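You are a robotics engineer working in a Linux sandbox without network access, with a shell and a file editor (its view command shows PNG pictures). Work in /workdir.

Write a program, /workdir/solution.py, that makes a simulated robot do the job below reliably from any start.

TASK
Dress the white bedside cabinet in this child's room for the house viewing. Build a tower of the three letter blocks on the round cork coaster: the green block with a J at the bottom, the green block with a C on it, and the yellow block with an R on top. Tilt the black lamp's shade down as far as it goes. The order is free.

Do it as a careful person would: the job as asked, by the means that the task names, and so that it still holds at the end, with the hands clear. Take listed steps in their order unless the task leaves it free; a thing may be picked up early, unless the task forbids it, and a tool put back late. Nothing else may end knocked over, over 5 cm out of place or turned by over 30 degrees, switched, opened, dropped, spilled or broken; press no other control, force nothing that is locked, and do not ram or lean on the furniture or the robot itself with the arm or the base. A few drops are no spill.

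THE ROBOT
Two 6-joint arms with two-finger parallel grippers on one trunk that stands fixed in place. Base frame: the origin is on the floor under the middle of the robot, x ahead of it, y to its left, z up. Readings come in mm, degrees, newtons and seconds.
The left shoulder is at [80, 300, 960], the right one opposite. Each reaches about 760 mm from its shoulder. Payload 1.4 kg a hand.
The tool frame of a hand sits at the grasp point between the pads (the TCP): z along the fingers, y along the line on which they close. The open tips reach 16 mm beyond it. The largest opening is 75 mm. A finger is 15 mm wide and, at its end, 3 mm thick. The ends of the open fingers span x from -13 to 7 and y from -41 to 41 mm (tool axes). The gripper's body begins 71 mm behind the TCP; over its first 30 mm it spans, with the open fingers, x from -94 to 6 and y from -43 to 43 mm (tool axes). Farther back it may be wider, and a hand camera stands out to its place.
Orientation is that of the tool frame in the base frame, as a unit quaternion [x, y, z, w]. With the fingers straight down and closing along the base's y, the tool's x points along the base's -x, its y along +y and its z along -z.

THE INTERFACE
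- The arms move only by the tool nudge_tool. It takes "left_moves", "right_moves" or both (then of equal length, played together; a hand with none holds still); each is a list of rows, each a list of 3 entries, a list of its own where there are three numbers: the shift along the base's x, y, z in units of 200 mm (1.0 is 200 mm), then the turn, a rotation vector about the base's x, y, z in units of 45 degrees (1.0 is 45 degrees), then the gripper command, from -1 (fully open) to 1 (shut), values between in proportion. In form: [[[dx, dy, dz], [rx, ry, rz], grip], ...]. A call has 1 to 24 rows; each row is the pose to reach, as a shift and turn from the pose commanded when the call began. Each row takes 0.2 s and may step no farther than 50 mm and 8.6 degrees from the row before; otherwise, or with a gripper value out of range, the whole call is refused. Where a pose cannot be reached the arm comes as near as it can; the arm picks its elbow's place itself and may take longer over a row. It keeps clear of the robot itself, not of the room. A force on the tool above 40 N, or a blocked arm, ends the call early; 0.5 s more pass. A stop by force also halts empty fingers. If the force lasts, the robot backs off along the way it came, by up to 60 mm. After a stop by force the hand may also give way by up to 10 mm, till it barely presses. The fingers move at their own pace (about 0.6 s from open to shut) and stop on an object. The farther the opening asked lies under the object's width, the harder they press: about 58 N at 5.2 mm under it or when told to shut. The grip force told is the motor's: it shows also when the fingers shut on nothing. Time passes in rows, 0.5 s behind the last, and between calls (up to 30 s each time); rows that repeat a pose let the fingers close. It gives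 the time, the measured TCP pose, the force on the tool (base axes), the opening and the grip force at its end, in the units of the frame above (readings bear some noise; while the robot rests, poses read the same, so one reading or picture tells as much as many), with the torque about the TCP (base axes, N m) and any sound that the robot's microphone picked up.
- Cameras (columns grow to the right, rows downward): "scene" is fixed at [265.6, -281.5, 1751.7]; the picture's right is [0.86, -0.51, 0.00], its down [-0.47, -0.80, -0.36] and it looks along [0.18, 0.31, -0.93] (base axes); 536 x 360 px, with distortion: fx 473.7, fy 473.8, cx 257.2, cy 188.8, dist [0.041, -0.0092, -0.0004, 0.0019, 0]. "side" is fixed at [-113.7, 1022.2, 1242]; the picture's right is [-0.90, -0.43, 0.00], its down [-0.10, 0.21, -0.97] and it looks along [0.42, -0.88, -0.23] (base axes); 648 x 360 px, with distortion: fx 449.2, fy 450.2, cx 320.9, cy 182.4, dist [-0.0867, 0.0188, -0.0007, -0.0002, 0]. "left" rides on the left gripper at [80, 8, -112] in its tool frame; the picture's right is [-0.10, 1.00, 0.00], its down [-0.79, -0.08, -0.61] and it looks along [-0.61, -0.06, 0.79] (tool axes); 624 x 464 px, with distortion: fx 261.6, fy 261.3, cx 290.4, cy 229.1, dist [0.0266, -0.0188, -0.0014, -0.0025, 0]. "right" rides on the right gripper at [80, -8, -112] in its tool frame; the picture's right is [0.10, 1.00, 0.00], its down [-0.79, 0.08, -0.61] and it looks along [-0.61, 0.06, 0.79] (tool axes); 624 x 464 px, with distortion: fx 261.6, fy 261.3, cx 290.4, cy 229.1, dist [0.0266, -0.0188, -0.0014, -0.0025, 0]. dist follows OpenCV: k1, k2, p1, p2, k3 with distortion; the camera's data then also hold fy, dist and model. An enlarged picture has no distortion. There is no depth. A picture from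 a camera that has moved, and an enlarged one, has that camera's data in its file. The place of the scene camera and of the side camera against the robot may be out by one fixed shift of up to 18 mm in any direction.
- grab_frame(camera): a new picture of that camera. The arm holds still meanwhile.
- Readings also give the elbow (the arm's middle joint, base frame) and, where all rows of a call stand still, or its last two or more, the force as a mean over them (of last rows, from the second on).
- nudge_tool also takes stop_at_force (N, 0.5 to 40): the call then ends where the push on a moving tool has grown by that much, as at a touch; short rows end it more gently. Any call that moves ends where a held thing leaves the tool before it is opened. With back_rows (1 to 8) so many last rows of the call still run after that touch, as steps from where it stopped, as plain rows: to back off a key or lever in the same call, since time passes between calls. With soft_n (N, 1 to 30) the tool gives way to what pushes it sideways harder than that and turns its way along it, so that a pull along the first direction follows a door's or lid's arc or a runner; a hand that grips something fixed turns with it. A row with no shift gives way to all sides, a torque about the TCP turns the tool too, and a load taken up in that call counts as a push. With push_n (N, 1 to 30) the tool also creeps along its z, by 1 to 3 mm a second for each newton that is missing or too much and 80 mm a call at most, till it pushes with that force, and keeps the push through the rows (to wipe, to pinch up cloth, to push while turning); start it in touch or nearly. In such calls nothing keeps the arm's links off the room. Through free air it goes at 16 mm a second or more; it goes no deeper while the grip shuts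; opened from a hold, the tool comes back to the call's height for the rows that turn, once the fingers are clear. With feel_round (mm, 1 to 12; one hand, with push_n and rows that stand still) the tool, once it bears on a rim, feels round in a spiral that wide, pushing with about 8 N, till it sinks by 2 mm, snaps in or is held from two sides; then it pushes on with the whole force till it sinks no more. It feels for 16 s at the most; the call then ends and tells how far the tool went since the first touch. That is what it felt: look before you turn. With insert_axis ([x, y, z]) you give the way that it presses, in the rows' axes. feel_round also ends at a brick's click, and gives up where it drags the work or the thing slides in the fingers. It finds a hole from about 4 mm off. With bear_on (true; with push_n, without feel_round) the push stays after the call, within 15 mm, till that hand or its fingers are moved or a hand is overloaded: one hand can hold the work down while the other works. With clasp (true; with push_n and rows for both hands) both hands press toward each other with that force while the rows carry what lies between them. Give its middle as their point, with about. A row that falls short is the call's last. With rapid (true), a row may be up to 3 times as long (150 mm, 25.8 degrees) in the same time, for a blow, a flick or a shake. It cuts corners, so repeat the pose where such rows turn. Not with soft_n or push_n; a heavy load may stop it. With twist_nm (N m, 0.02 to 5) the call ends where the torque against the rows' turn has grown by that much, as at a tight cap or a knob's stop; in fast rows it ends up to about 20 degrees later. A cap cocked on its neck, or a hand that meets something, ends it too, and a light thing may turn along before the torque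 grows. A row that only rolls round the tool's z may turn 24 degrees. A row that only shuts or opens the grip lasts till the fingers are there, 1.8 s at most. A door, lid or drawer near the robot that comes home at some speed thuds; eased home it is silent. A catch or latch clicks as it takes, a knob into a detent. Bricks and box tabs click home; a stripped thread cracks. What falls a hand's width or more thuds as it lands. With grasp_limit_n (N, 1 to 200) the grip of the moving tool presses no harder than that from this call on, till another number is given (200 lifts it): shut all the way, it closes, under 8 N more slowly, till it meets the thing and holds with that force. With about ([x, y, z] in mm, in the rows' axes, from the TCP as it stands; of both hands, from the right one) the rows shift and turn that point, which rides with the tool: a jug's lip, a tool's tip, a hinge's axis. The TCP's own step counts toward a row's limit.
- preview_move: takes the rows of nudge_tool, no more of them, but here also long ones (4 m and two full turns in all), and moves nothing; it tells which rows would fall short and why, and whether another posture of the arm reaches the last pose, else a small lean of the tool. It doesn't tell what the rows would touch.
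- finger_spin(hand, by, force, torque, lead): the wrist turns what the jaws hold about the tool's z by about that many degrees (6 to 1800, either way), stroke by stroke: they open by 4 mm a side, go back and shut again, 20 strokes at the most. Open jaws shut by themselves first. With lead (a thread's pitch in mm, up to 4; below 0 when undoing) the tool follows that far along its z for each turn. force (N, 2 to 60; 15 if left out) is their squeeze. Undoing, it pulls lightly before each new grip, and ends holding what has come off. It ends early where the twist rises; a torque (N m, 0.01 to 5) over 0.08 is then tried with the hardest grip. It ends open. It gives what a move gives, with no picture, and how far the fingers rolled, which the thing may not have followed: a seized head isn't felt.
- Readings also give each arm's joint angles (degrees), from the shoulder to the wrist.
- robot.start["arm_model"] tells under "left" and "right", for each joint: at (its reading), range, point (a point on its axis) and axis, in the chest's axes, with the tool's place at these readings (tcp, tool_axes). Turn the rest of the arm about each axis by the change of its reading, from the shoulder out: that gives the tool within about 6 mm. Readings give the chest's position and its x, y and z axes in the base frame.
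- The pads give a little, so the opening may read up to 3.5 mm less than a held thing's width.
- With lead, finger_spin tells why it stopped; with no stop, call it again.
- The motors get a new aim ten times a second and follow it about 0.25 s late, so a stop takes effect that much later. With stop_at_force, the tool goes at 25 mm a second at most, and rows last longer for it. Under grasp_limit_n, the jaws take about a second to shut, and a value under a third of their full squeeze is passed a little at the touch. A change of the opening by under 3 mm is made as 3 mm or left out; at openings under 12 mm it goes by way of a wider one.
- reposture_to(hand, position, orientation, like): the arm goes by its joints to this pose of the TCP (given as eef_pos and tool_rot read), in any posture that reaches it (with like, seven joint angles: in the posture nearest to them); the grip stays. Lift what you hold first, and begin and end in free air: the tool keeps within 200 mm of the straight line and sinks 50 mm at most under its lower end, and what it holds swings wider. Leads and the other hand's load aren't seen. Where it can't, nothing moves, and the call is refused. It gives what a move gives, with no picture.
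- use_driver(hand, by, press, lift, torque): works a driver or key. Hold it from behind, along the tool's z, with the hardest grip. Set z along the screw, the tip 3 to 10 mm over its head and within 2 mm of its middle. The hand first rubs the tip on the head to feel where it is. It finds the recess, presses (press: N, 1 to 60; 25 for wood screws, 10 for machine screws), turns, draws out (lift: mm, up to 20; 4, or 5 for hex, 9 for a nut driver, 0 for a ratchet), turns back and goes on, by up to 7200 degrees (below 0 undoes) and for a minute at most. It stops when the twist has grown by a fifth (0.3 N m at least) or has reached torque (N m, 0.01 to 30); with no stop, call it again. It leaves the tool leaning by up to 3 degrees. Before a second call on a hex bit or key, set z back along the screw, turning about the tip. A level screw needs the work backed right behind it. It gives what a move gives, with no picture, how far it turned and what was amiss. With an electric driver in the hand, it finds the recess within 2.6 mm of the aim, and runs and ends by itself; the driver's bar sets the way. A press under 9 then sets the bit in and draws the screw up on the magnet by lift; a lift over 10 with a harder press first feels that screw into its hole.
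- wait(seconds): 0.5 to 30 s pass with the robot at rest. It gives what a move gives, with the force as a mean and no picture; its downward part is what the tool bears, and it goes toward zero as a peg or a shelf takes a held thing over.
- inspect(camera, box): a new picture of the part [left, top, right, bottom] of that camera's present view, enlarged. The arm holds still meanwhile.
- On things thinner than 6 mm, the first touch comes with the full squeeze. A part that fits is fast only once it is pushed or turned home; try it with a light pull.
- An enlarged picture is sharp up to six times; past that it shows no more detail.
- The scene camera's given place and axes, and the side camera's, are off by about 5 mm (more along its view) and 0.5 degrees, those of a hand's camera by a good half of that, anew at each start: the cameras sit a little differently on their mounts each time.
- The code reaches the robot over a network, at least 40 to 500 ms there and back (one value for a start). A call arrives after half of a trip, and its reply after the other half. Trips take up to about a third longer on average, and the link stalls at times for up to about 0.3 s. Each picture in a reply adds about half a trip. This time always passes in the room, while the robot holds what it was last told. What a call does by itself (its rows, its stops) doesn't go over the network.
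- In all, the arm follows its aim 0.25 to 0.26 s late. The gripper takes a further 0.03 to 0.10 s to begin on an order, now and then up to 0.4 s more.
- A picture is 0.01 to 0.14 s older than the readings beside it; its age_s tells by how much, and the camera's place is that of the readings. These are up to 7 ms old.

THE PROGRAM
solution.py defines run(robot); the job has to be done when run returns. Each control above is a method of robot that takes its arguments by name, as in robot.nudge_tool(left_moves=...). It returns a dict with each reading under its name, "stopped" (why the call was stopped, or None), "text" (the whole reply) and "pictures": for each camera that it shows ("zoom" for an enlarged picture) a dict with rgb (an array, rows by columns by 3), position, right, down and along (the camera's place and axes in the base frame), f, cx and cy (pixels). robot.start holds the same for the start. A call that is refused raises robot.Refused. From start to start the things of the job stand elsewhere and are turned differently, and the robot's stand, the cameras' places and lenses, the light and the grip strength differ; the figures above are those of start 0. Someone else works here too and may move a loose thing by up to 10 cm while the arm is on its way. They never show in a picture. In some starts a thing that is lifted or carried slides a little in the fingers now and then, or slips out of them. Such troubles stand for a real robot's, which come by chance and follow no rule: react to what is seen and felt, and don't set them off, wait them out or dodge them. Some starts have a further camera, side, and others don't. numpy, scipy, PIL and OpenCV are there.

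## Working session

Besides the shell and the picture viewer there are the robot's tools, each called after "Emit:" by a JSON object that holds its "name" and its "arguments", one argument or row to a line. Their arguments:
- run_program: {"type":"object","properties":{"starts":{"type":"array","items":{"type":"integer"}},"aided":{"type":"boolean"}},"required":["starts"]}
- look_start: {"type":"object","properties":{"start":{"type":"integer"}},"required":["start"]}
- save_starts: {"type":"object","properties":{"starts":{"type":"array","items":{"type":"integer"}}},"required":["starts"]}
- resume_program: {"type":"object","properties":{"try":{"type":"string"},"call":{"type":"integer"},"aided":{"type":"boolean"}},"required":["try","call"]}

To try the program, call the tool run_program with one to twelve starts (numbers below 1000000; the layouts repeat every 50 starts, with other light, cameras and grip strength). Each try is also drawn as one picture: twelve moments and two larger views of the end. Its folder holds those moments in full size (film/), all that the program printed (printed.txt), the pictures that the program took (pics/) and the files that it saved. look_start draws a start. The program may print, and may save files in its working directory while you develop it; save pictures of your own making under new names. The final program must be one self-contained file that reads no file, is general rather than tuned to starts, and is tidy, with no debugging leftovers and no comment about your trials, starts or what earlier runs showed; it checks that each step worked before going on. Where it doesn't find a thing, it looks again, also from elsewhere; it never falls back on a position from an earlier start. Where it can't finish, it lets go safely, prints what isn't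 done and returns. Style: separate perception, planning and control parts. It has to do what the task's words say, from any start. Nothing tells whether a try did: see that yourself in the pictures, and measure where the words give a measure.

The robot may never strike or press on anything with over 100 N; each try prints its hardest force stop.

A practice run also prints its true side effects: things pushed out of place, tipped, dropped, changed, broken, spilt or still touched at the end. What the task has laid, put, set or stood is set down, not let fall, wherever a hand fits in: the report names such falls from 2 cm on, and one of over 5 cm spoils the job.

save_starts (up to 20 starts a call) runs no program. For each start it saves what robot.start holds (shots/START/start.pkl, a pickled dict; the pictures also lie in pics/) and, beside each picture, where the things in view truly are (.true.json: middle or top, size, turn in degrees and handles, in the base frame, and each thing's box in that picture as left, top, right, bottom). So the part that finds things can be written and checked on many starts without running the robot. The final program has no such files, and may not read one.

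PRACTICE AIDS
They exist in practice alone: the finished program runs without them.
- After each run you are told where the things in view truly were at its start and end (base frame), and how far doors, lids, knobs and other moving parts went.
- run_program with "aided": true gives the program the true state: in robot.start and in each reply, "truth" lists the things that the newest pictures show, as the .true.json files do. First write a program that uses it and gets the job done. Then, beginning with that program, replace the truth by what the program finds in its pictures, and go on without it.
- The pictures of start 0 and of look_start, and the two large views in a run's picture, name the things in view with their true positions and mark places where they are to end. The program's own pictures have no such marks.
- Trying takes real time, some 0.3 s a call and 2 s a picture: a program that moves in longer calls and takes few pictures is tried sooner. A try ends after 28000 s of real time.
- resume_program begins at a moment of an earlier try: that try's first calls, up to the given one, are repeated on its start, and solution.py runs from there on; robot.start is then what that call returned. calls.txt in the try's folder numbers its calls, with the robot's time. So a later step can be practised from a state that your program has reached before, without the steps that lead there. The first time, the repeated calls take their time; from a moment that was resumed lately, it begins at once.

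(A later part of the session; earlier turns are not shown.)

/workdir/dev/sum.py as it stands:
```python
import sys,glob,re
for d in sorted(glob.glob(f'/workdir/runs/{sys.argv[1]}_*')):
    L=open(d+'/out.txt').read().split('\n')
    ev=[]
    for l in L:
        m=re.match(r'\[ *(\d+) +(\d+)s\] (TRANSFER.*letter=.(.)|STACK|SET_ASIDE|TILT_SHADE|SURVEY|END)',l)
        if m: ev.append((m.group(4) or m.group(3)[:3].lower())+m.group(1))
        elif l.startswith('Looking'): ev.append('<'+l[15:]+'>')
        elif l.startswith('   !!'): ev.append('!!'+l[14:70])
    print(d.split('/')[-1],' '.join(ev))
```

Emit:
{"name": "run_program", "arguments": {
  "starts": [16,3,8,18,19,20,21,22,24,25,26,29],
  "aided": true
}}

```text
start 16: the program ran to its end; ended at 237 s after 201 calls; force stops 0; side effects: none; picture: runs/014_start16/film.png
truly, at the start (base frame, mm): letter block middle [543.0, 207.0, 737.0], turned 87.0 degrees; coaster top [590.0, 65.0, 726.0], turned 27.0 degrees; letter block middle [723.0, 96.0, 737.0], turned -30.0 degrees; letter block middle [572.0, -59.0, 737.0], turned -55.0 degrees; lamp shade middle [597.0, -100.0, 1045.0], turned to 33.0 degrees (shut -30.0, open 35.0); desk lamp middle [610.0, -195.0, 871.0], turned -82.0 degrees; lamp switch middle [609.0, -191.0, 1037.0], turned to 90.0 degrees (shut 0.0, open 90.0); coaster middle [590.0, 65.0, 723.0], turned 27.0 degrees
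truly, at the end (base frame, mm): letter block middle [592.0, 63.0, 743.0], turned 65.0 degrees; coaster top [590.0, 65.0, 726.0], turned 27.0 degrees; letter block middle [592.0, 63.0, 777.0], turned -25.0 degrees; letter block middle [592.0, 63.0, 811.0], turned -25.0 degrees; lamp shade middle [597.0, -102.0, 984.0], turned to -30.0 degrees (shut -30.0, open 35.0); desk lamp middle [610.0, -195.0, 871.0], turned -82.0 degrees; coaster middle [590.0, 65.0, 723.0], turned 27.0 degrees; lamp switch middle [604.0, -151.0, 1063.0], turned to 90.0 degrees (shut 0.0, open 90.0)
truly, parts that move: lamp shade turns from -30 (shut) to 35 (open) degrees: 33 at the start, -30 to 33 on the way, -30 at the end; lamp switch turns from 0 (shut) to 90 (open) degrees: 90 at the start, 90 to 90 on the way, 90 at the end; cabinet left door turns from 0 (shut) to 105 (open) degrees: 0 at the start, 0 to 0 on the way, 0 at the end; tide pools book cover turns from 0 (shut) to 180 (open) degrees: -0 at the start, -0 to -0 on the way, -0 at the end; cabinet right door turns from 0 (shut) to 105 (open) degrees: 0 at the start, 0 to 0 on the way, 0 at the end
Looking again: C is not where it was.
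Looking again: C is not where it was.
Looking again: the arm was stopped (stopped in row 22 (left hand): the arm was blocked (hand on the robot's body); the commanded pose is now the measured one).
Looking again: the arm was stopped (stopped in row 6 (left hand): the arm was blocked; the commanded pose is now the measured one).
The tower stands and the shade is down.

start 3: the program ran to its end; ended at 233 s after 160 calls; force stops 0; side effects: none; picture: runs/014_start3/film.png
truly, at the start (base frame, mm): letter block middle [382.0, 171.0, 737.0], turned 107.0 degrees; coaster top [488.0, -22.0, 726.0], turned -75.0 degrees; letter block middle [599.0, 212.0, 737.0], turned 157.0 degrees; letter block middle [364.0, -48.0, 737.0], turned 7.0 degrees; lamp shade middle [497.0, -100.0, 1045.0], turned to 33.0 degrees (shut -30.0, open 35.0); desk lamp middle [510.0, -195.0, 871.0], turned -82.0 degrees; lamp switch middle [509.0, -191.0, 1037.0], turned to 90.0 degrees (shut 0.0, open 90.0); coaster middle [488.0, -22.0, 723.0], turned -75.0 degrees
truly, at the end (base frame, mm): letter block middle [487.0, -18.0, 743.0], turned 36.0 degrees; coaster top [488.0, -22.0, 726.0], turned -75.0 degrees; letter block middle [485.0, -18.0, 777.0], turned 127.0 degrees; letter block middle [487.0, -18.0, 811.0], turned 37.0 degrees; lamp shade middle [499.0, -103.0, 984.0], turned to -30.0 degrees (shut -30.0, open 35.0); desk lamp middle [511.0, -195.0, 871.0], turned -83.0 degrees; lamp switch middle [506.0, -152.0, 1063.0], turned to 90.0 degrees (shut 0.0, open 90.0); coaster middle [488.0, -22.0, 723.0], turned -75.0 degrees
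truly, parts that move: lamp shade turns from -30 (shut) to 35 (open) degrees: 33 at the start, -30 to 33 on the way, -30 at the end; lamp switch turns from 0 (shut) to 90 (open) degrees: 90 at the start, 90 to 90 on the way, 90 at the end; cabinet left door turns from 0 (shut) to 105 (open) degrees: 0 at the start, 0 to 0 on the way, 0 at the end; tide pools book cover turns from 0 (shut) to 180 (open) degrees: -0 at the start, -0 to -0 on the way, -0 at the end; cabinet right door turns from 0 (shut) to 105 (open) degrees: 0 at the start, 0 to 0 on the way, 0 at the end
The tower stands and the shade is down.

start 8: the program ran to its end; ended at 185 s after 148 calls; force stops 0; side effects: none; picture: runs/014_start8/film.png
truly, at the start (base frame, mm): letter block middle [478.0, 224.0, 737.0], turned 4.0 degrees; coaster top [500.0, 60.0, 726.0], turned -90.0 degrees; letter block middle [585.0, 81.0, 737.0], turned 163.0 degrees; letter block middle [474.0, -40.0, 737.0], turned -167.0 degrees; lamp shade middle [547.0, -100.0, 1045.0], turned to 33.0 degrees (shut -30.0, open 35.0); desk lamp middle [560.0, -195.0, 871.0], turned -82.0 degrees; lamp switch middle [559.0, -191.0, 1037.0], turned to 90.0 degrees (shut 0.0, open 90.0); coaster middle [500.0, 60.0, 723.0], turned -90.0 degrees
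truly, at the end (base frame, mm): letter block middle [497.0, 59.0, 743.0], turned -30.0 degrees; coaster top [500.0, 60.0, 726.0], turned -90.0 degrees; letter block middle [498.0, 58.0, 777.0], turned 150.0 degrees; letter block middle [500.0, 58.0, 811.0], turned 150.0 degrees; lamp shade middle [547.0, -102.0, 984.0], turned to -30.0 degrees (shut -30.0, open 35.0); desk lamp middle [560.0, -195.0, 871.0], turned -82.0 degrees; lamp switch middle [554.0, -151.0, 1063.0], turned to 90.0 degrees (shut 0.0, open 90.0); coaster middle [500.0, 60.0, 723.0], turned -90.0 degrees
truly, parts that move: lamp shade turns from -30 (shut) to 35 (open) degrees: 33 at the start, -30 to 33 on the way, -30 at the end; lamp switch turns from 0 (shut) to 90 (open) degrees: 90 at the start, 90 to 90 on the way, 90 at the end; cabinet left door turns from 0 (shut) to 105 (open) degrees: 0 at the start, 0 to 0 on the way, 0 at the end; cabinet right door turns from 0 (shut) to 105 (open) degrees: 0 at the start, 0 to 0 on the way, 0 at the end
The tower stands and the shade is down.

start 18: the program ran to its end; ended at 277 s after 163 calls; force stops 0; side effects: none; picture: runs/014_start18/film.png
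truly, at the start (base frame, mm): letter block middle [431.0, 243.0, 737.0], turned -62.0 degrees; coaster top [533.0, 87.0, 726.0], turned -3.0 degrees; letter block middle [569.0, 256.0, 737.0], turned 171.0 degrees; letter block middle [428.0, -76.0, 737.0], turned 103.0 degrees; lamp shade middle [547.0, -50.0, 1045.0], turned to 33.0 degrees (shut -30.0, open 35.0); desk lamp middle [560.0, -145.0, 871.0], turned -82.0 degrees; lamp switch middle [559.0, -141.0, 1037.0], turned to 90.0 degrees (shut 0.0, open 90.0); coaster middle [533.0, 87.0, 723.0], turned -3.0 degrees
truly, at the end (base frame, mm): letter block middle [532.0, 85.0, 743.0], turned -125.0 degrees; coaster top [533.0, 87.0, 726.0], turned -3.0 degrees; letter block middle [531.0, 84.0, 777.0], turned 145.0 degrees; letter block middle [531.0, 83.0, 811.0], turned 134.0 degrees; lamp shade middle [547.0, -52.0, 984.0], turned to -30.0 degrees (shut -30.0, open 35.0); coaster middle [533.0, 87.0, 723.0], turned -3.0 degrees; desk lamp middle [560.0, -145.0, 871.0], turned -82.0 degrees; lamp switch middle [554.0, -101.0, 1063.0], turned to 90.0 degrees (shut 0.0, open 90.0)
truly, parts that move: lamp shade turns from -30 (shut) to 35 (open) degrees: 33 at the start, -30 to 33 on the way, -30 at the end; lamp switch turns from 0 (shut) to 90 (open) degrees: 90 at the start, 90 to 90 on the way, 90 at the end; cabinet left door turns from 0 (shut) to 105 (open) degrees: 0 at the start, 0 to 0 on the way, 0 at the end; cabinet right door turns from 0 (shut) to 105 (open) degrees: 0 at the start, 0 to 0 on the way, 0 at the end; tide pools book cover turns from 0 (shut) to 180 (open) degrees: -0 at the start, -0 to -0 on the way, -0 at the end
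Looking again: R is not where it was.
The tower stands and the shade is down.

start 19: the program ran to its end; ended at 193 s after 149 calls; force stops 0; side effects: none; picture: runs/014_start19/film.png
truly, at the start (base frame, mm): letter block middle [499.0, 172.0, 737.0], turned 142.0 degrees; coaster top [561.0, -5.0, 726.0], turned 128.0 degrees; letter block middle [663.0, 46.0, 737.0], turned 86.0 degrees; letter block middle [420.0, -140.0, 737.0], turned 110.0 degrees; lamp shade middle [547.0, -150.0, 1045.0], turned to 33.0 degrees (shut -30.0, open 35.0); desk lamp middle [560.0, -245.0, 871.0], turned -82.0 degrees; lamp switch middle [559.0, -241.0, 1037.0], turned to 90.0 degrees (shut 0.0, open 90.0); coaster middle [561.0, -5.0, 723.0], turned 128.0 degrees
truly, at the end (base frame, mm): letter block middle [562.0, -6.0, 743.0], turned 146.0 degrees; coaster top [561.0, -5.0, 726.0], turned 128.0 degrees; letter block middle [560.0, -6.0, 777.0], turned 56.0 degrees; letter block middle [563.0, -6.0, 811.0], turned 147.0 degrees; lamp shade middle [547.0, -152.0, 984.0], turned to -30.0 degrees (shut -30.0, open 35.0); lamp switch middle [554.0, -201.0, 1063.0], turned to 90.0 degrees (shut 0.0, open 90.0); desk lamp middle [560.0, -245.0, 871.0], turned -82.0 degrees; coaster middle [561.0, -5.0, 723.0], turned 128.0 degrees
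truly, parts that move: lamp shade turns from -30 (shut) to 35 (open) degrees: 33 at the start, -30 to 33 on the way, -30 at the end; lamp switch turns from 0 (shut) to 90 (open) degrees: 90 at the start, 90 to 90 on the way, 90 at the end; cabinet left door turns from 0 (shut) to 105 (open) degrees: 0 at the start, 0 to 0 on the way, 0 at the end; tide pools book cover turns from 0 (shut) to 180 (open) degrees: -0 at the start, -0 to -0 on the way, -0 at the end; cabinet right door turns from 0 (shut) to 105 (open) degrees: 0 at the start, 0 to 0 on the way, 0 at the end
The tower stands and the shade is down.

start 20: the program ran to its end; ended at 400 s after 321 calls; force stops 0; side effects: none; picture: runs/014_start20/film.png
truly, at the start (base frame, mm): letter block middle [545.0, 192.0, 737.0], turned -37.0 degrees; coaster top [599.0, -3.0, 726.0], turned 137.0 degrees; letter block middle [621.0, 156.0, 737.0], turned 91.0 degrees; letter block middle [449.0, -69.0, 737.0], turned -25.0 degrees; lamp shade middle [597.0, -100.0, 1045.0], turned to 33.0 degrees (shut -30.0, open 35.0); desk lamp middle [610.0, -195.0, 871.0], turned -82.0 degrees; lamp switch middle [609.0, -191.0, 1037.0], turned to 90.0 degrees (shut 0.0, open 90.0); coaster middle [599.0, -3.0, 723.0], turned 137.0 degrees
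truly, at the end (base frame, mm): letter block middle [600.0, -4.0, 743.0], turned -54.0 degrees; coaster top [598.0, -3.0, 726.0], turned 136.0 degrees; letter block middle [602.0, -7.0, 777.0], turned 36.0 degrees; letter block middle [601.0, -6.0, 811.0], turned -78.0 degrees; lamp shade middle [597.0, -102.0, 984.0], turned to -30.0 degrees (shut -30.0, open 35.0); desk lamp middle [610.0, -195.0, 871.0], turned -82.0 degrees; lamp switch middle [604.0, -151.0, 1063.0], turned to 90.0 degrees (shut 0.0, open 90.0); coaster middle [598.0, -3.0, 723.0], turned 136.0 degrees
truly, parts that move: lamp shade turns from -30 (shut) to 35 (open) degrees: 33 at the start, -30 to 33 on the way, -30 at the end; lamp switch turns from 0 (shut) to 90 (open) degrees: 90 at the start, 90 to 90 on the way, 90 at the end; cabinet left door turns from 0 (shut) to 105 (open) degrees: 0 at the start, 0 to 0 on the way, 0 at the end; cabinet right door turns from 0 (shut) to 105 (open) degrees: 0 at the start, 0 to 0 on the way, 0 at the end; tide pools book cover turns from 0 (shut) to 180 (open) degrees: -0 at the start, -0 to -0 on the way, -0 at the end
Looking again: the next block cannot be reached.
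Looking again: C is not where it was.
The tower stands and the shade is down.

start 21: the program ran to its end; ended at 224 s after 156 calls; force stops 0; side effects: none; picture: runs/014_start21/film.png
truly, at the start (base frame, mm): letter block middle [495.0, 189.0, 737.0], turned -50.0 degrees; coaster top [530.0, 22.0, 726.0], turned -175.0 degrees; letter block middle [662.0, 141.0, 737.0], turned -172.0 degrees; letter block middle [390.0, -12.0, 737.0], turned 153.0 degrees; lamp shade middle [547.0, -100.0, 1045.0], turned to 33.0 degrees (shut -30.0, open 35.0); desk lamp middle [560.0, -195.0, 871.0], turned -82.0 degrees; lamp switch middle [559.0, -191.0, 1037.0], turned to 90.0 degrees (shut 0.0, open 90.0); coaster middle [530.0, 22.0, 723.0], turned -175.0 degrees
truly, at the end (base frame, mm): letter block middle [528.0, 22.0, 743.0], turned -30.0 degrees; coaster top [530.0, 22.0, 726.0], turned -175.0 degrees; letter block middle [529.0, 21.0, 777.0], turned 150.0 degrees; letter block middle [529.0, 22.0, 811.0], turned 151.0 degrees; lamp shade middle [547.0, -102.0, 984.0], turned to -30.0 degrees (shut -30.0, open 35.0); desk lamp middle [560.0, -195.0, 871.0], turned -82.0 degrees; lamp switch middle [554.0, -151.0, 1063.0], turned to 90.0 degrees (shut 0.0, open 90.0); coaster middle [530.0, 22.0, 723.0], turned -175.0 degrees
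truly, parts that move: lamp shade turns from -30 (shut) to 35 (open) degrees: 33 at the start, -30 to 33 on the way, -30 at the end; lamp switch turns from 0 (shut) to 90 (open) degrees: 90 at the start, 90 to 90 on the way, 90 at the end; cabinet left door turns from 0 (shut) to 105 (open) degrees: 0 at the start, 0 to 0 on the way, 0 at the end; cabinet right door turns from 0 (shut) to 105 (open) degrees: 0 at the start, 0 to 0 on the way, 0 at the end
The tower stands and the shade is down.

start 22: the program ran to its end; ended at 215 s after 160 calls; force stops 0; side effects: none; picture: runs/014_start22/film.png
truly, at the start (base frame, mm): letter block middle [397.0, 76.0, 737.0], turned -170.0 degrees; coaster top [500.0, 10.0, 726.0], turned -90.0 degrees; letter block middle [519.0, 165.0, 737.0], turned 88.0 degrees; letter block middle [413.0, -5.0, 737.0], turned 90.0 degrees; lamp shade middle [547.0, -150.0, 1045.0], turned to 33.0 degrees (shut -30.0, open 35.0); desk lamp middle [560.0, -245.0, 871.0], turned -82.0 degrees; lamp switch middle [559.0, -241.0, 1037.0], turned to 90.0 degrees (shut 0.0, open 90.0); coaster middle [500.0, 10.0, 723.0], turned -90.0 degrees
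truly, at the end (base frame, mm): letter block middle [501.0, 8.0, 743.0], turned 145.0 degrees; coaster top [500.0, 10.0, 726.0], turned -90.0 degrees; letter block middle [501.0, 9.0, 777.0], turned 55.0 degrees; letter block middle [501.0, 9.0, 811.0], turned 55.0 degrees; lamp shade middle [547.0, -152.0, 984.0], turned to -30.0 degrees (shut -30.0, open 35.0); lamp switch middle [554.0, -201.0, 1063.0], turned to 90.0 degrees (shut 0.0, open 90.0); desk lamp middle [560.0, -245.0, 871.0], turned -82.0 degrees; coaster middle [500.0, 10.0, 723.0], turned -90.0 degrees
truly, parts that move: lamp shade turns from -30 (shut) to 35 (open) degrees: 33 at the start, -30 to 33 on the way, -30 at the end; lamp switch turns from 0 (shut) to 90 (open) degrees: 90 at the start, 90 to 90 on the way, 90 at the end; cabinet left door turns from 0 (shut) to 105 (open) degrees: 0 at the start, 0 to 0 on the way, 0 at the end; cabinet right door turns from 0 (shut) to 105 (open) degrees: 0 at the start, 0 to 0 on the way, 0 at the end
The tower stands and the shade is down.

start 24: the program ran to its end; ended at 166 s after 133 calls; force stops 0; side effects: none; picture: runs/014_start24/film.png
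truly, at the start (base frame, mm): letter block middle [536.0, 118.0, 737.0], turned -55.0 degrees; coaster top [450.0, 60.0, 726.0], turned -90.0 degrees; letter block middle [603.0, 186.0, 737.0], turned 46.0 degrees; letter block middle [347.0, -27.0, 737.0], turned -121.0 degrees; lamp shade middle [497.0, -100.0, 1045.0], turned to 33.0 degrees (shut -30.0, open 35.0); desk lamp middle [510.0, -195.0, 871.0], turned -82.0 degrees; lamp switch middle [509.0, -191.0, 1037.0], turned to 90.0 degrees (shut 0.0, open 90.0); coaster middle [450.0, 60.0, 723.0], turned -90.0 degrees
truly, at the end (base frame, mm): letter block middle [450.0, 60.0, 743.0], turned -35.0 degrees; coaster top [450.0, 60.0, 726.0], turned -90.0 degrees; letter block middle [449.0, 59.0, 777.0], turned 55.0 degrees; letter block middle [452.0, 59.0, 811.0], turned -125.0 degrees; lamp shade middle [497.0, -102.0, 984.0], turned to -30.0 degrees (shut -30.0, open 35.0); desk lamp middle [510.0, -195.0, 871.0], turned -82.0 degrees; lamp switch middle [504.0, -151.0, 1063.0], turned to 90.0 degrees (shut 0.0, open 90.0); coaster middle [450.0, 60.0, 723.0], turned -90.0 degrees
truly, parts that move: lamp shade turns from -30 (shut) to 35 (open) degrees: 33 at the start, -30 to 33 on the way, -30 at the end; lamp switch turns from 0 (shut) to 90 (open) degrees: 90 at the start, 90 to 90 on the way, 90 at the end; cabinet left door turns from 0 (shut) to 105 (open) degrees: 0 at the start, 0 to 0 on the way, 0 at the end; cabinet right door turns from 0 (shut) to 105 (open) degrees: 0 at the start, 0 to 0 on the way, 0 at the end
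The tower stands and the shade is down.

start 25: the program ran to its end; ended at 199 s after 148 calls; force stops 0; side effects: none; picture: runs/014_start25/film.png
truly, at the start (base frame, mm): letter block middle [459.0, 115.0, 737.0], turned -32.0 degrees; coaster top [530.0, 10.0, 726.0], turned -165.0 degrees; letter block middle [658.0, 78.0, 737.0], turned -36.0 degrees; letter block middle [436.0, -120.0, 737.0], turned 66.0 degrees; lamp shade middle [547.0, -150.0, 1045.0], turned to 33.0 degrees (shut -30.0, open 35.0); desk lamp middle [560.0, -245.0, 871.0], turned -82.0 degrees; lamp switch middle [559.0, -241.0, 1037.0], turned to 90.0 degrees (shut 0.0, open 90.0); coaster middle [530.0, 10.0, 723.0], turned -165.0 degrees
truly, at the end (base frame, mm): letter block middle [528.0, 9.0, 743.0], turned -30.0 degrees; coaster top [530.0, 10.0, 726.0], turned -165.0 degrees; letter block middle [526.0, 8.0, 777.0], turned -30.0 degrees; letter block middle [526.0, 8.0, 811.0], turned 60.0 degrees; lamp shade middle [547.0, -152.0, 984.0], turned to -30.0 degrees (shut -30.0, open 35.0); desk lamp middle [560.0, -245.0, 871.0], turned -82.0 degrees; lamp switch middle [554.0, -201.0, 1063.0], turned to 90.0 degrees (shut 0.0, open 90.0); coaster middle [530.0, 10.0, 723.0], turned -165.0 degrees
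truly, parts that move: lamp shade turns from -30 (shut) to 35 (open) degrees: 33 at the start, -30 to 33 on the way, -30 at the end; lamp switch turns from 0 (shut) to 90 (open) degrees: 90 at the start, 90 to 90 on the way, 90 at the end; cabinet left door turns from 0 (shut) to 105 (open) degrees: 0 at the start, 0 to 0 on the way, 0 at the end; tide pools book cover turns from 0 (shut) to 180 (open) degrees: -0 at the start, -0 to -0 on the way, -0 at the end; cabinet right door turns from 0 (shut) to 105 (open) degrees: 0 at the start, 0 to 0 on the way, 0 at the end
The tower stands and the shade is down.

start 26: the program ran to its end; ended at 205 s after 171 calls; force stops 0; side effects: none; picture: runs/014_start26/film.png
truly, at the start (base frame, mm): letter block middle [419.0, 151.0, 737.0], turned -156.0 degrees; coaster top [397.0, 60.0, 726.0], turned -179.0 degrees; letter block middle [530.0, 159.0, 737.0], turned -107.0 degrees; letter block middle [374.0, -145.0, 737.0], turned 54.0 degrees; lamp shade middle [497.0, -100.0, 1045.0], turned to 33.0 degrees (shut -30.0, open 35.0); desk lamp middle [510.0, -195.0, 871.0], turned -82.0 degrees; lamp switch middle [509.0, -191.0, 1037.0], turned to 90.0 degrees (shut 0.0, open 90.0); coaster middle [397.0, 60.0, 723.0], turned -179.0 degrees
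truly, at the end (base frame, mm): letter block middle [398.0, 57.0, 743.0], turned 145.0 degrees; coaster top [397.0, 60.0, 726.0], turned -179.0 degrees; letter block middle [401.0, 54.0, 777.0], turned -125.0 degrees; letter block middle [402.0, 50.0, 811.0], turned 53.0 degrees; lamp shade middle [497.0, -102.0, 984.0], turned to -30.0 degrees (shut -30.0, open 35.0); coaster middle [397.0, 60.0, 723.0], turned -179.0 degrees; desk lamp middle [510.0, -195.0, 871.0], turned -82.0 degrees; lamp switch middle [504.0, -151.0, 1063.0], turned to 90.0 degrees (shut 0.0, open 90.0)
truly, parts that move: lamp shade turns from -30 (shut) to 35 (open) degrees: 33 at the start, -30 to 33 on the way, -30 at the end; lamp switch turns from 0 (shut) to 90 (open) degrees: 90 at the start, 90 to 90 on the way, 90 at the end; cabinet left door turns from 0 (shut) to 105 (open) degrees: 0 at the start, 0 to 0 on the way, 0 at the end; tide pools book cover turns from 0 (shut) to 180 (open) degrees: -0 at the start, -0 to -0 on the way, -0 at the end; cabinet right door turns from 0 (shut) to 105 (open) degrees: 0 at the start, 0 to 0 on the way, 0 at the end
Looking again: J is not where it was.
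The tower stands and the shade is down.

start 29: the program ran to its end; ended at 190 s after 136 calls; force stops 0; side effects: none; picture: runs/014_start29/film.png
truly, at the start (base frame, mm): letter block middle [485.0, 206.0, 737.0], turned -171.0 degrees; coaster top [571.0, 23.0, 726.0], turned 46.0 degrees; letter block middle [619.0, 214.0, 737.0], turned 153.0 degrees; letter block middle [464.0, -36.0, 737.0], turned -32.0 degrees; lamp shade middle [547.0, -100.0, 1045.0], turned to 33.0 degrees (shut -30.0, open 35.0); desk lamp middle [560.0, -195.0, 871.0], turned -82.0 degrees; lamp switch middle [559.0, -191.0, 1037.0], turned to 90.0 degrees (shut 0.0, open 90.0); coaster middle [571.0, 23.0, 723.0], turned 46.0 degrees
truly, at the end (base frame, mm): letter block middle [569.0, 22.0, 743.0], turned 150.0 degrees; coaster top [571.0, 23.0, 726.0], turned 46.0 degrees; letter block middle [569.0, 22.0, 777.0], turned 151.0 degrees; letter block middle [570.0, 22.0, 811.0], turned -29.0 degrees; lamp shade middle [547.0, -102.0, 984.0], turned to -30.0 degrees (shut -30.0, open 35.0); desk lamp middle [560.0, -195.0, 871.0], turned -82.0 degrees; lamp switch middle [554.0, -151.0, 1063.0], turned to 90.0 degrees (shut 0.0, open 90.0); coaster middle [571.0, 23.0, 723.0], turned 46.0 degrees
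truly, parts that move: lamp shade turns from -30 (shut) to 35 (open) degrees: 33 at the start, -30 to 33 on the way, -30 at the end; lamp switch turns from 0 (shut) to 90 (open) degrees: 90 at the start, 90 to 90 on the way, 90 at the end; cabinet left door turns from 0 (shut) to 105 (open) degrees: 0 at the start, 0 to 0 on the way, 0 at the end; cabinet right door turns from 0 (shut) to 105 (open) degrees: 0 at the start, 0 to 0 on the way, 0 at the end
The tower stands and the shade is down.
```

```bash
cd /workdir/dev; ls; python sum.py 014; wc -l p*.py
```

```text
__pycache__
build.sh
built.py
cat.sh
common.py
f1.py
hooks.py
mini.py
p1_head.py
p2a_view.py
p2b_find.py
p2c_eyes.py
p3_plan.py
p3b_choose.py
p4_control.py
p5_job.py
s1.py
s2.py
s3.py
s4.py
s5.py
s6.py
s7.py
s8.py
show.py
sum.py
t1.py
t10.py
t11.py
t2.py
t3.py
t4.py
t5.py
t6.py
t7.py
t8.py
t9.py
014_start16 sur1 J10 sta27 C45 <C is not where it was.> sur53 C65 <C is not where it was.> sur82 !!nudge_tool stopped in row 22 (left hand): the arm was bl <the arm was stopped (stopped in row 22 (left hand): the arm was blocked (hand on the robot's body); the commanded pose is now the measured one).> sur83 !!nudge_tool stopped in row 6 (left hand): the arm was blo <the arm was stopped (stopped in row 6 (left hand): the arm was blocked; the commanded pose is now the measured one).> sur84 C94 sta109 R124 sta141 til155 sur187 end201
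014_start18 sur1 J10 sta27 C40 sta58 R74 <R is not where it was.> sur79 R92 sta106 til122 sur150 end163
014_start19 sur1 J10 sta25 C36 sta49 R64 sta87 til105 sur136 end149
014_start20 sur1 J10 sta21 C38 sta56 R73 sta88 til102 sur135 R147 set159 <the next block cannot be reached.> sur168 R181 sta196 sur210 R223 set236 C244 <C is not where it was.> sur251 R266 sta279 sur299 end321
014_start21 sur1 J10 sta27 C43 sta60 R79 sta93 til110 sur143 end156
014_start22 sur1 J10 sta26 C41 sta56 R79 sta99 til116 sur147 end160
014_start24 sur1 J10 sta25 C37 sta49 R61 sta76 til94 sur120 end133
014_start25 sur1 J10 sta23 C37 sta55 R70 sta86 til102 sur135 end148
014_start26 sur1 J10 <J is not where it was.> sur13 J23 sta40 C55 sta71 R88 sta103 til126 sur159 end171
014_start29 sur1 J10 sta25 C39 sta53 R65 sta78 til96 sur123 end136
014_start3 sur1 J10 sta22 C45 sta58 R72 sta92 til109 sur146 end160
014_start8 sur1 J10 sta26 C39 sta51 R68 sta91 til106 sur135 end148
  224 p1_head.py
  206 p2a_view.py
  223 p2b_find.py
  180 p2c_eyes.py
  233 p3_plan.py
  206 p3b_choose.py
   91 p4_control.py
  318 p5_job.py
 1681 total
```

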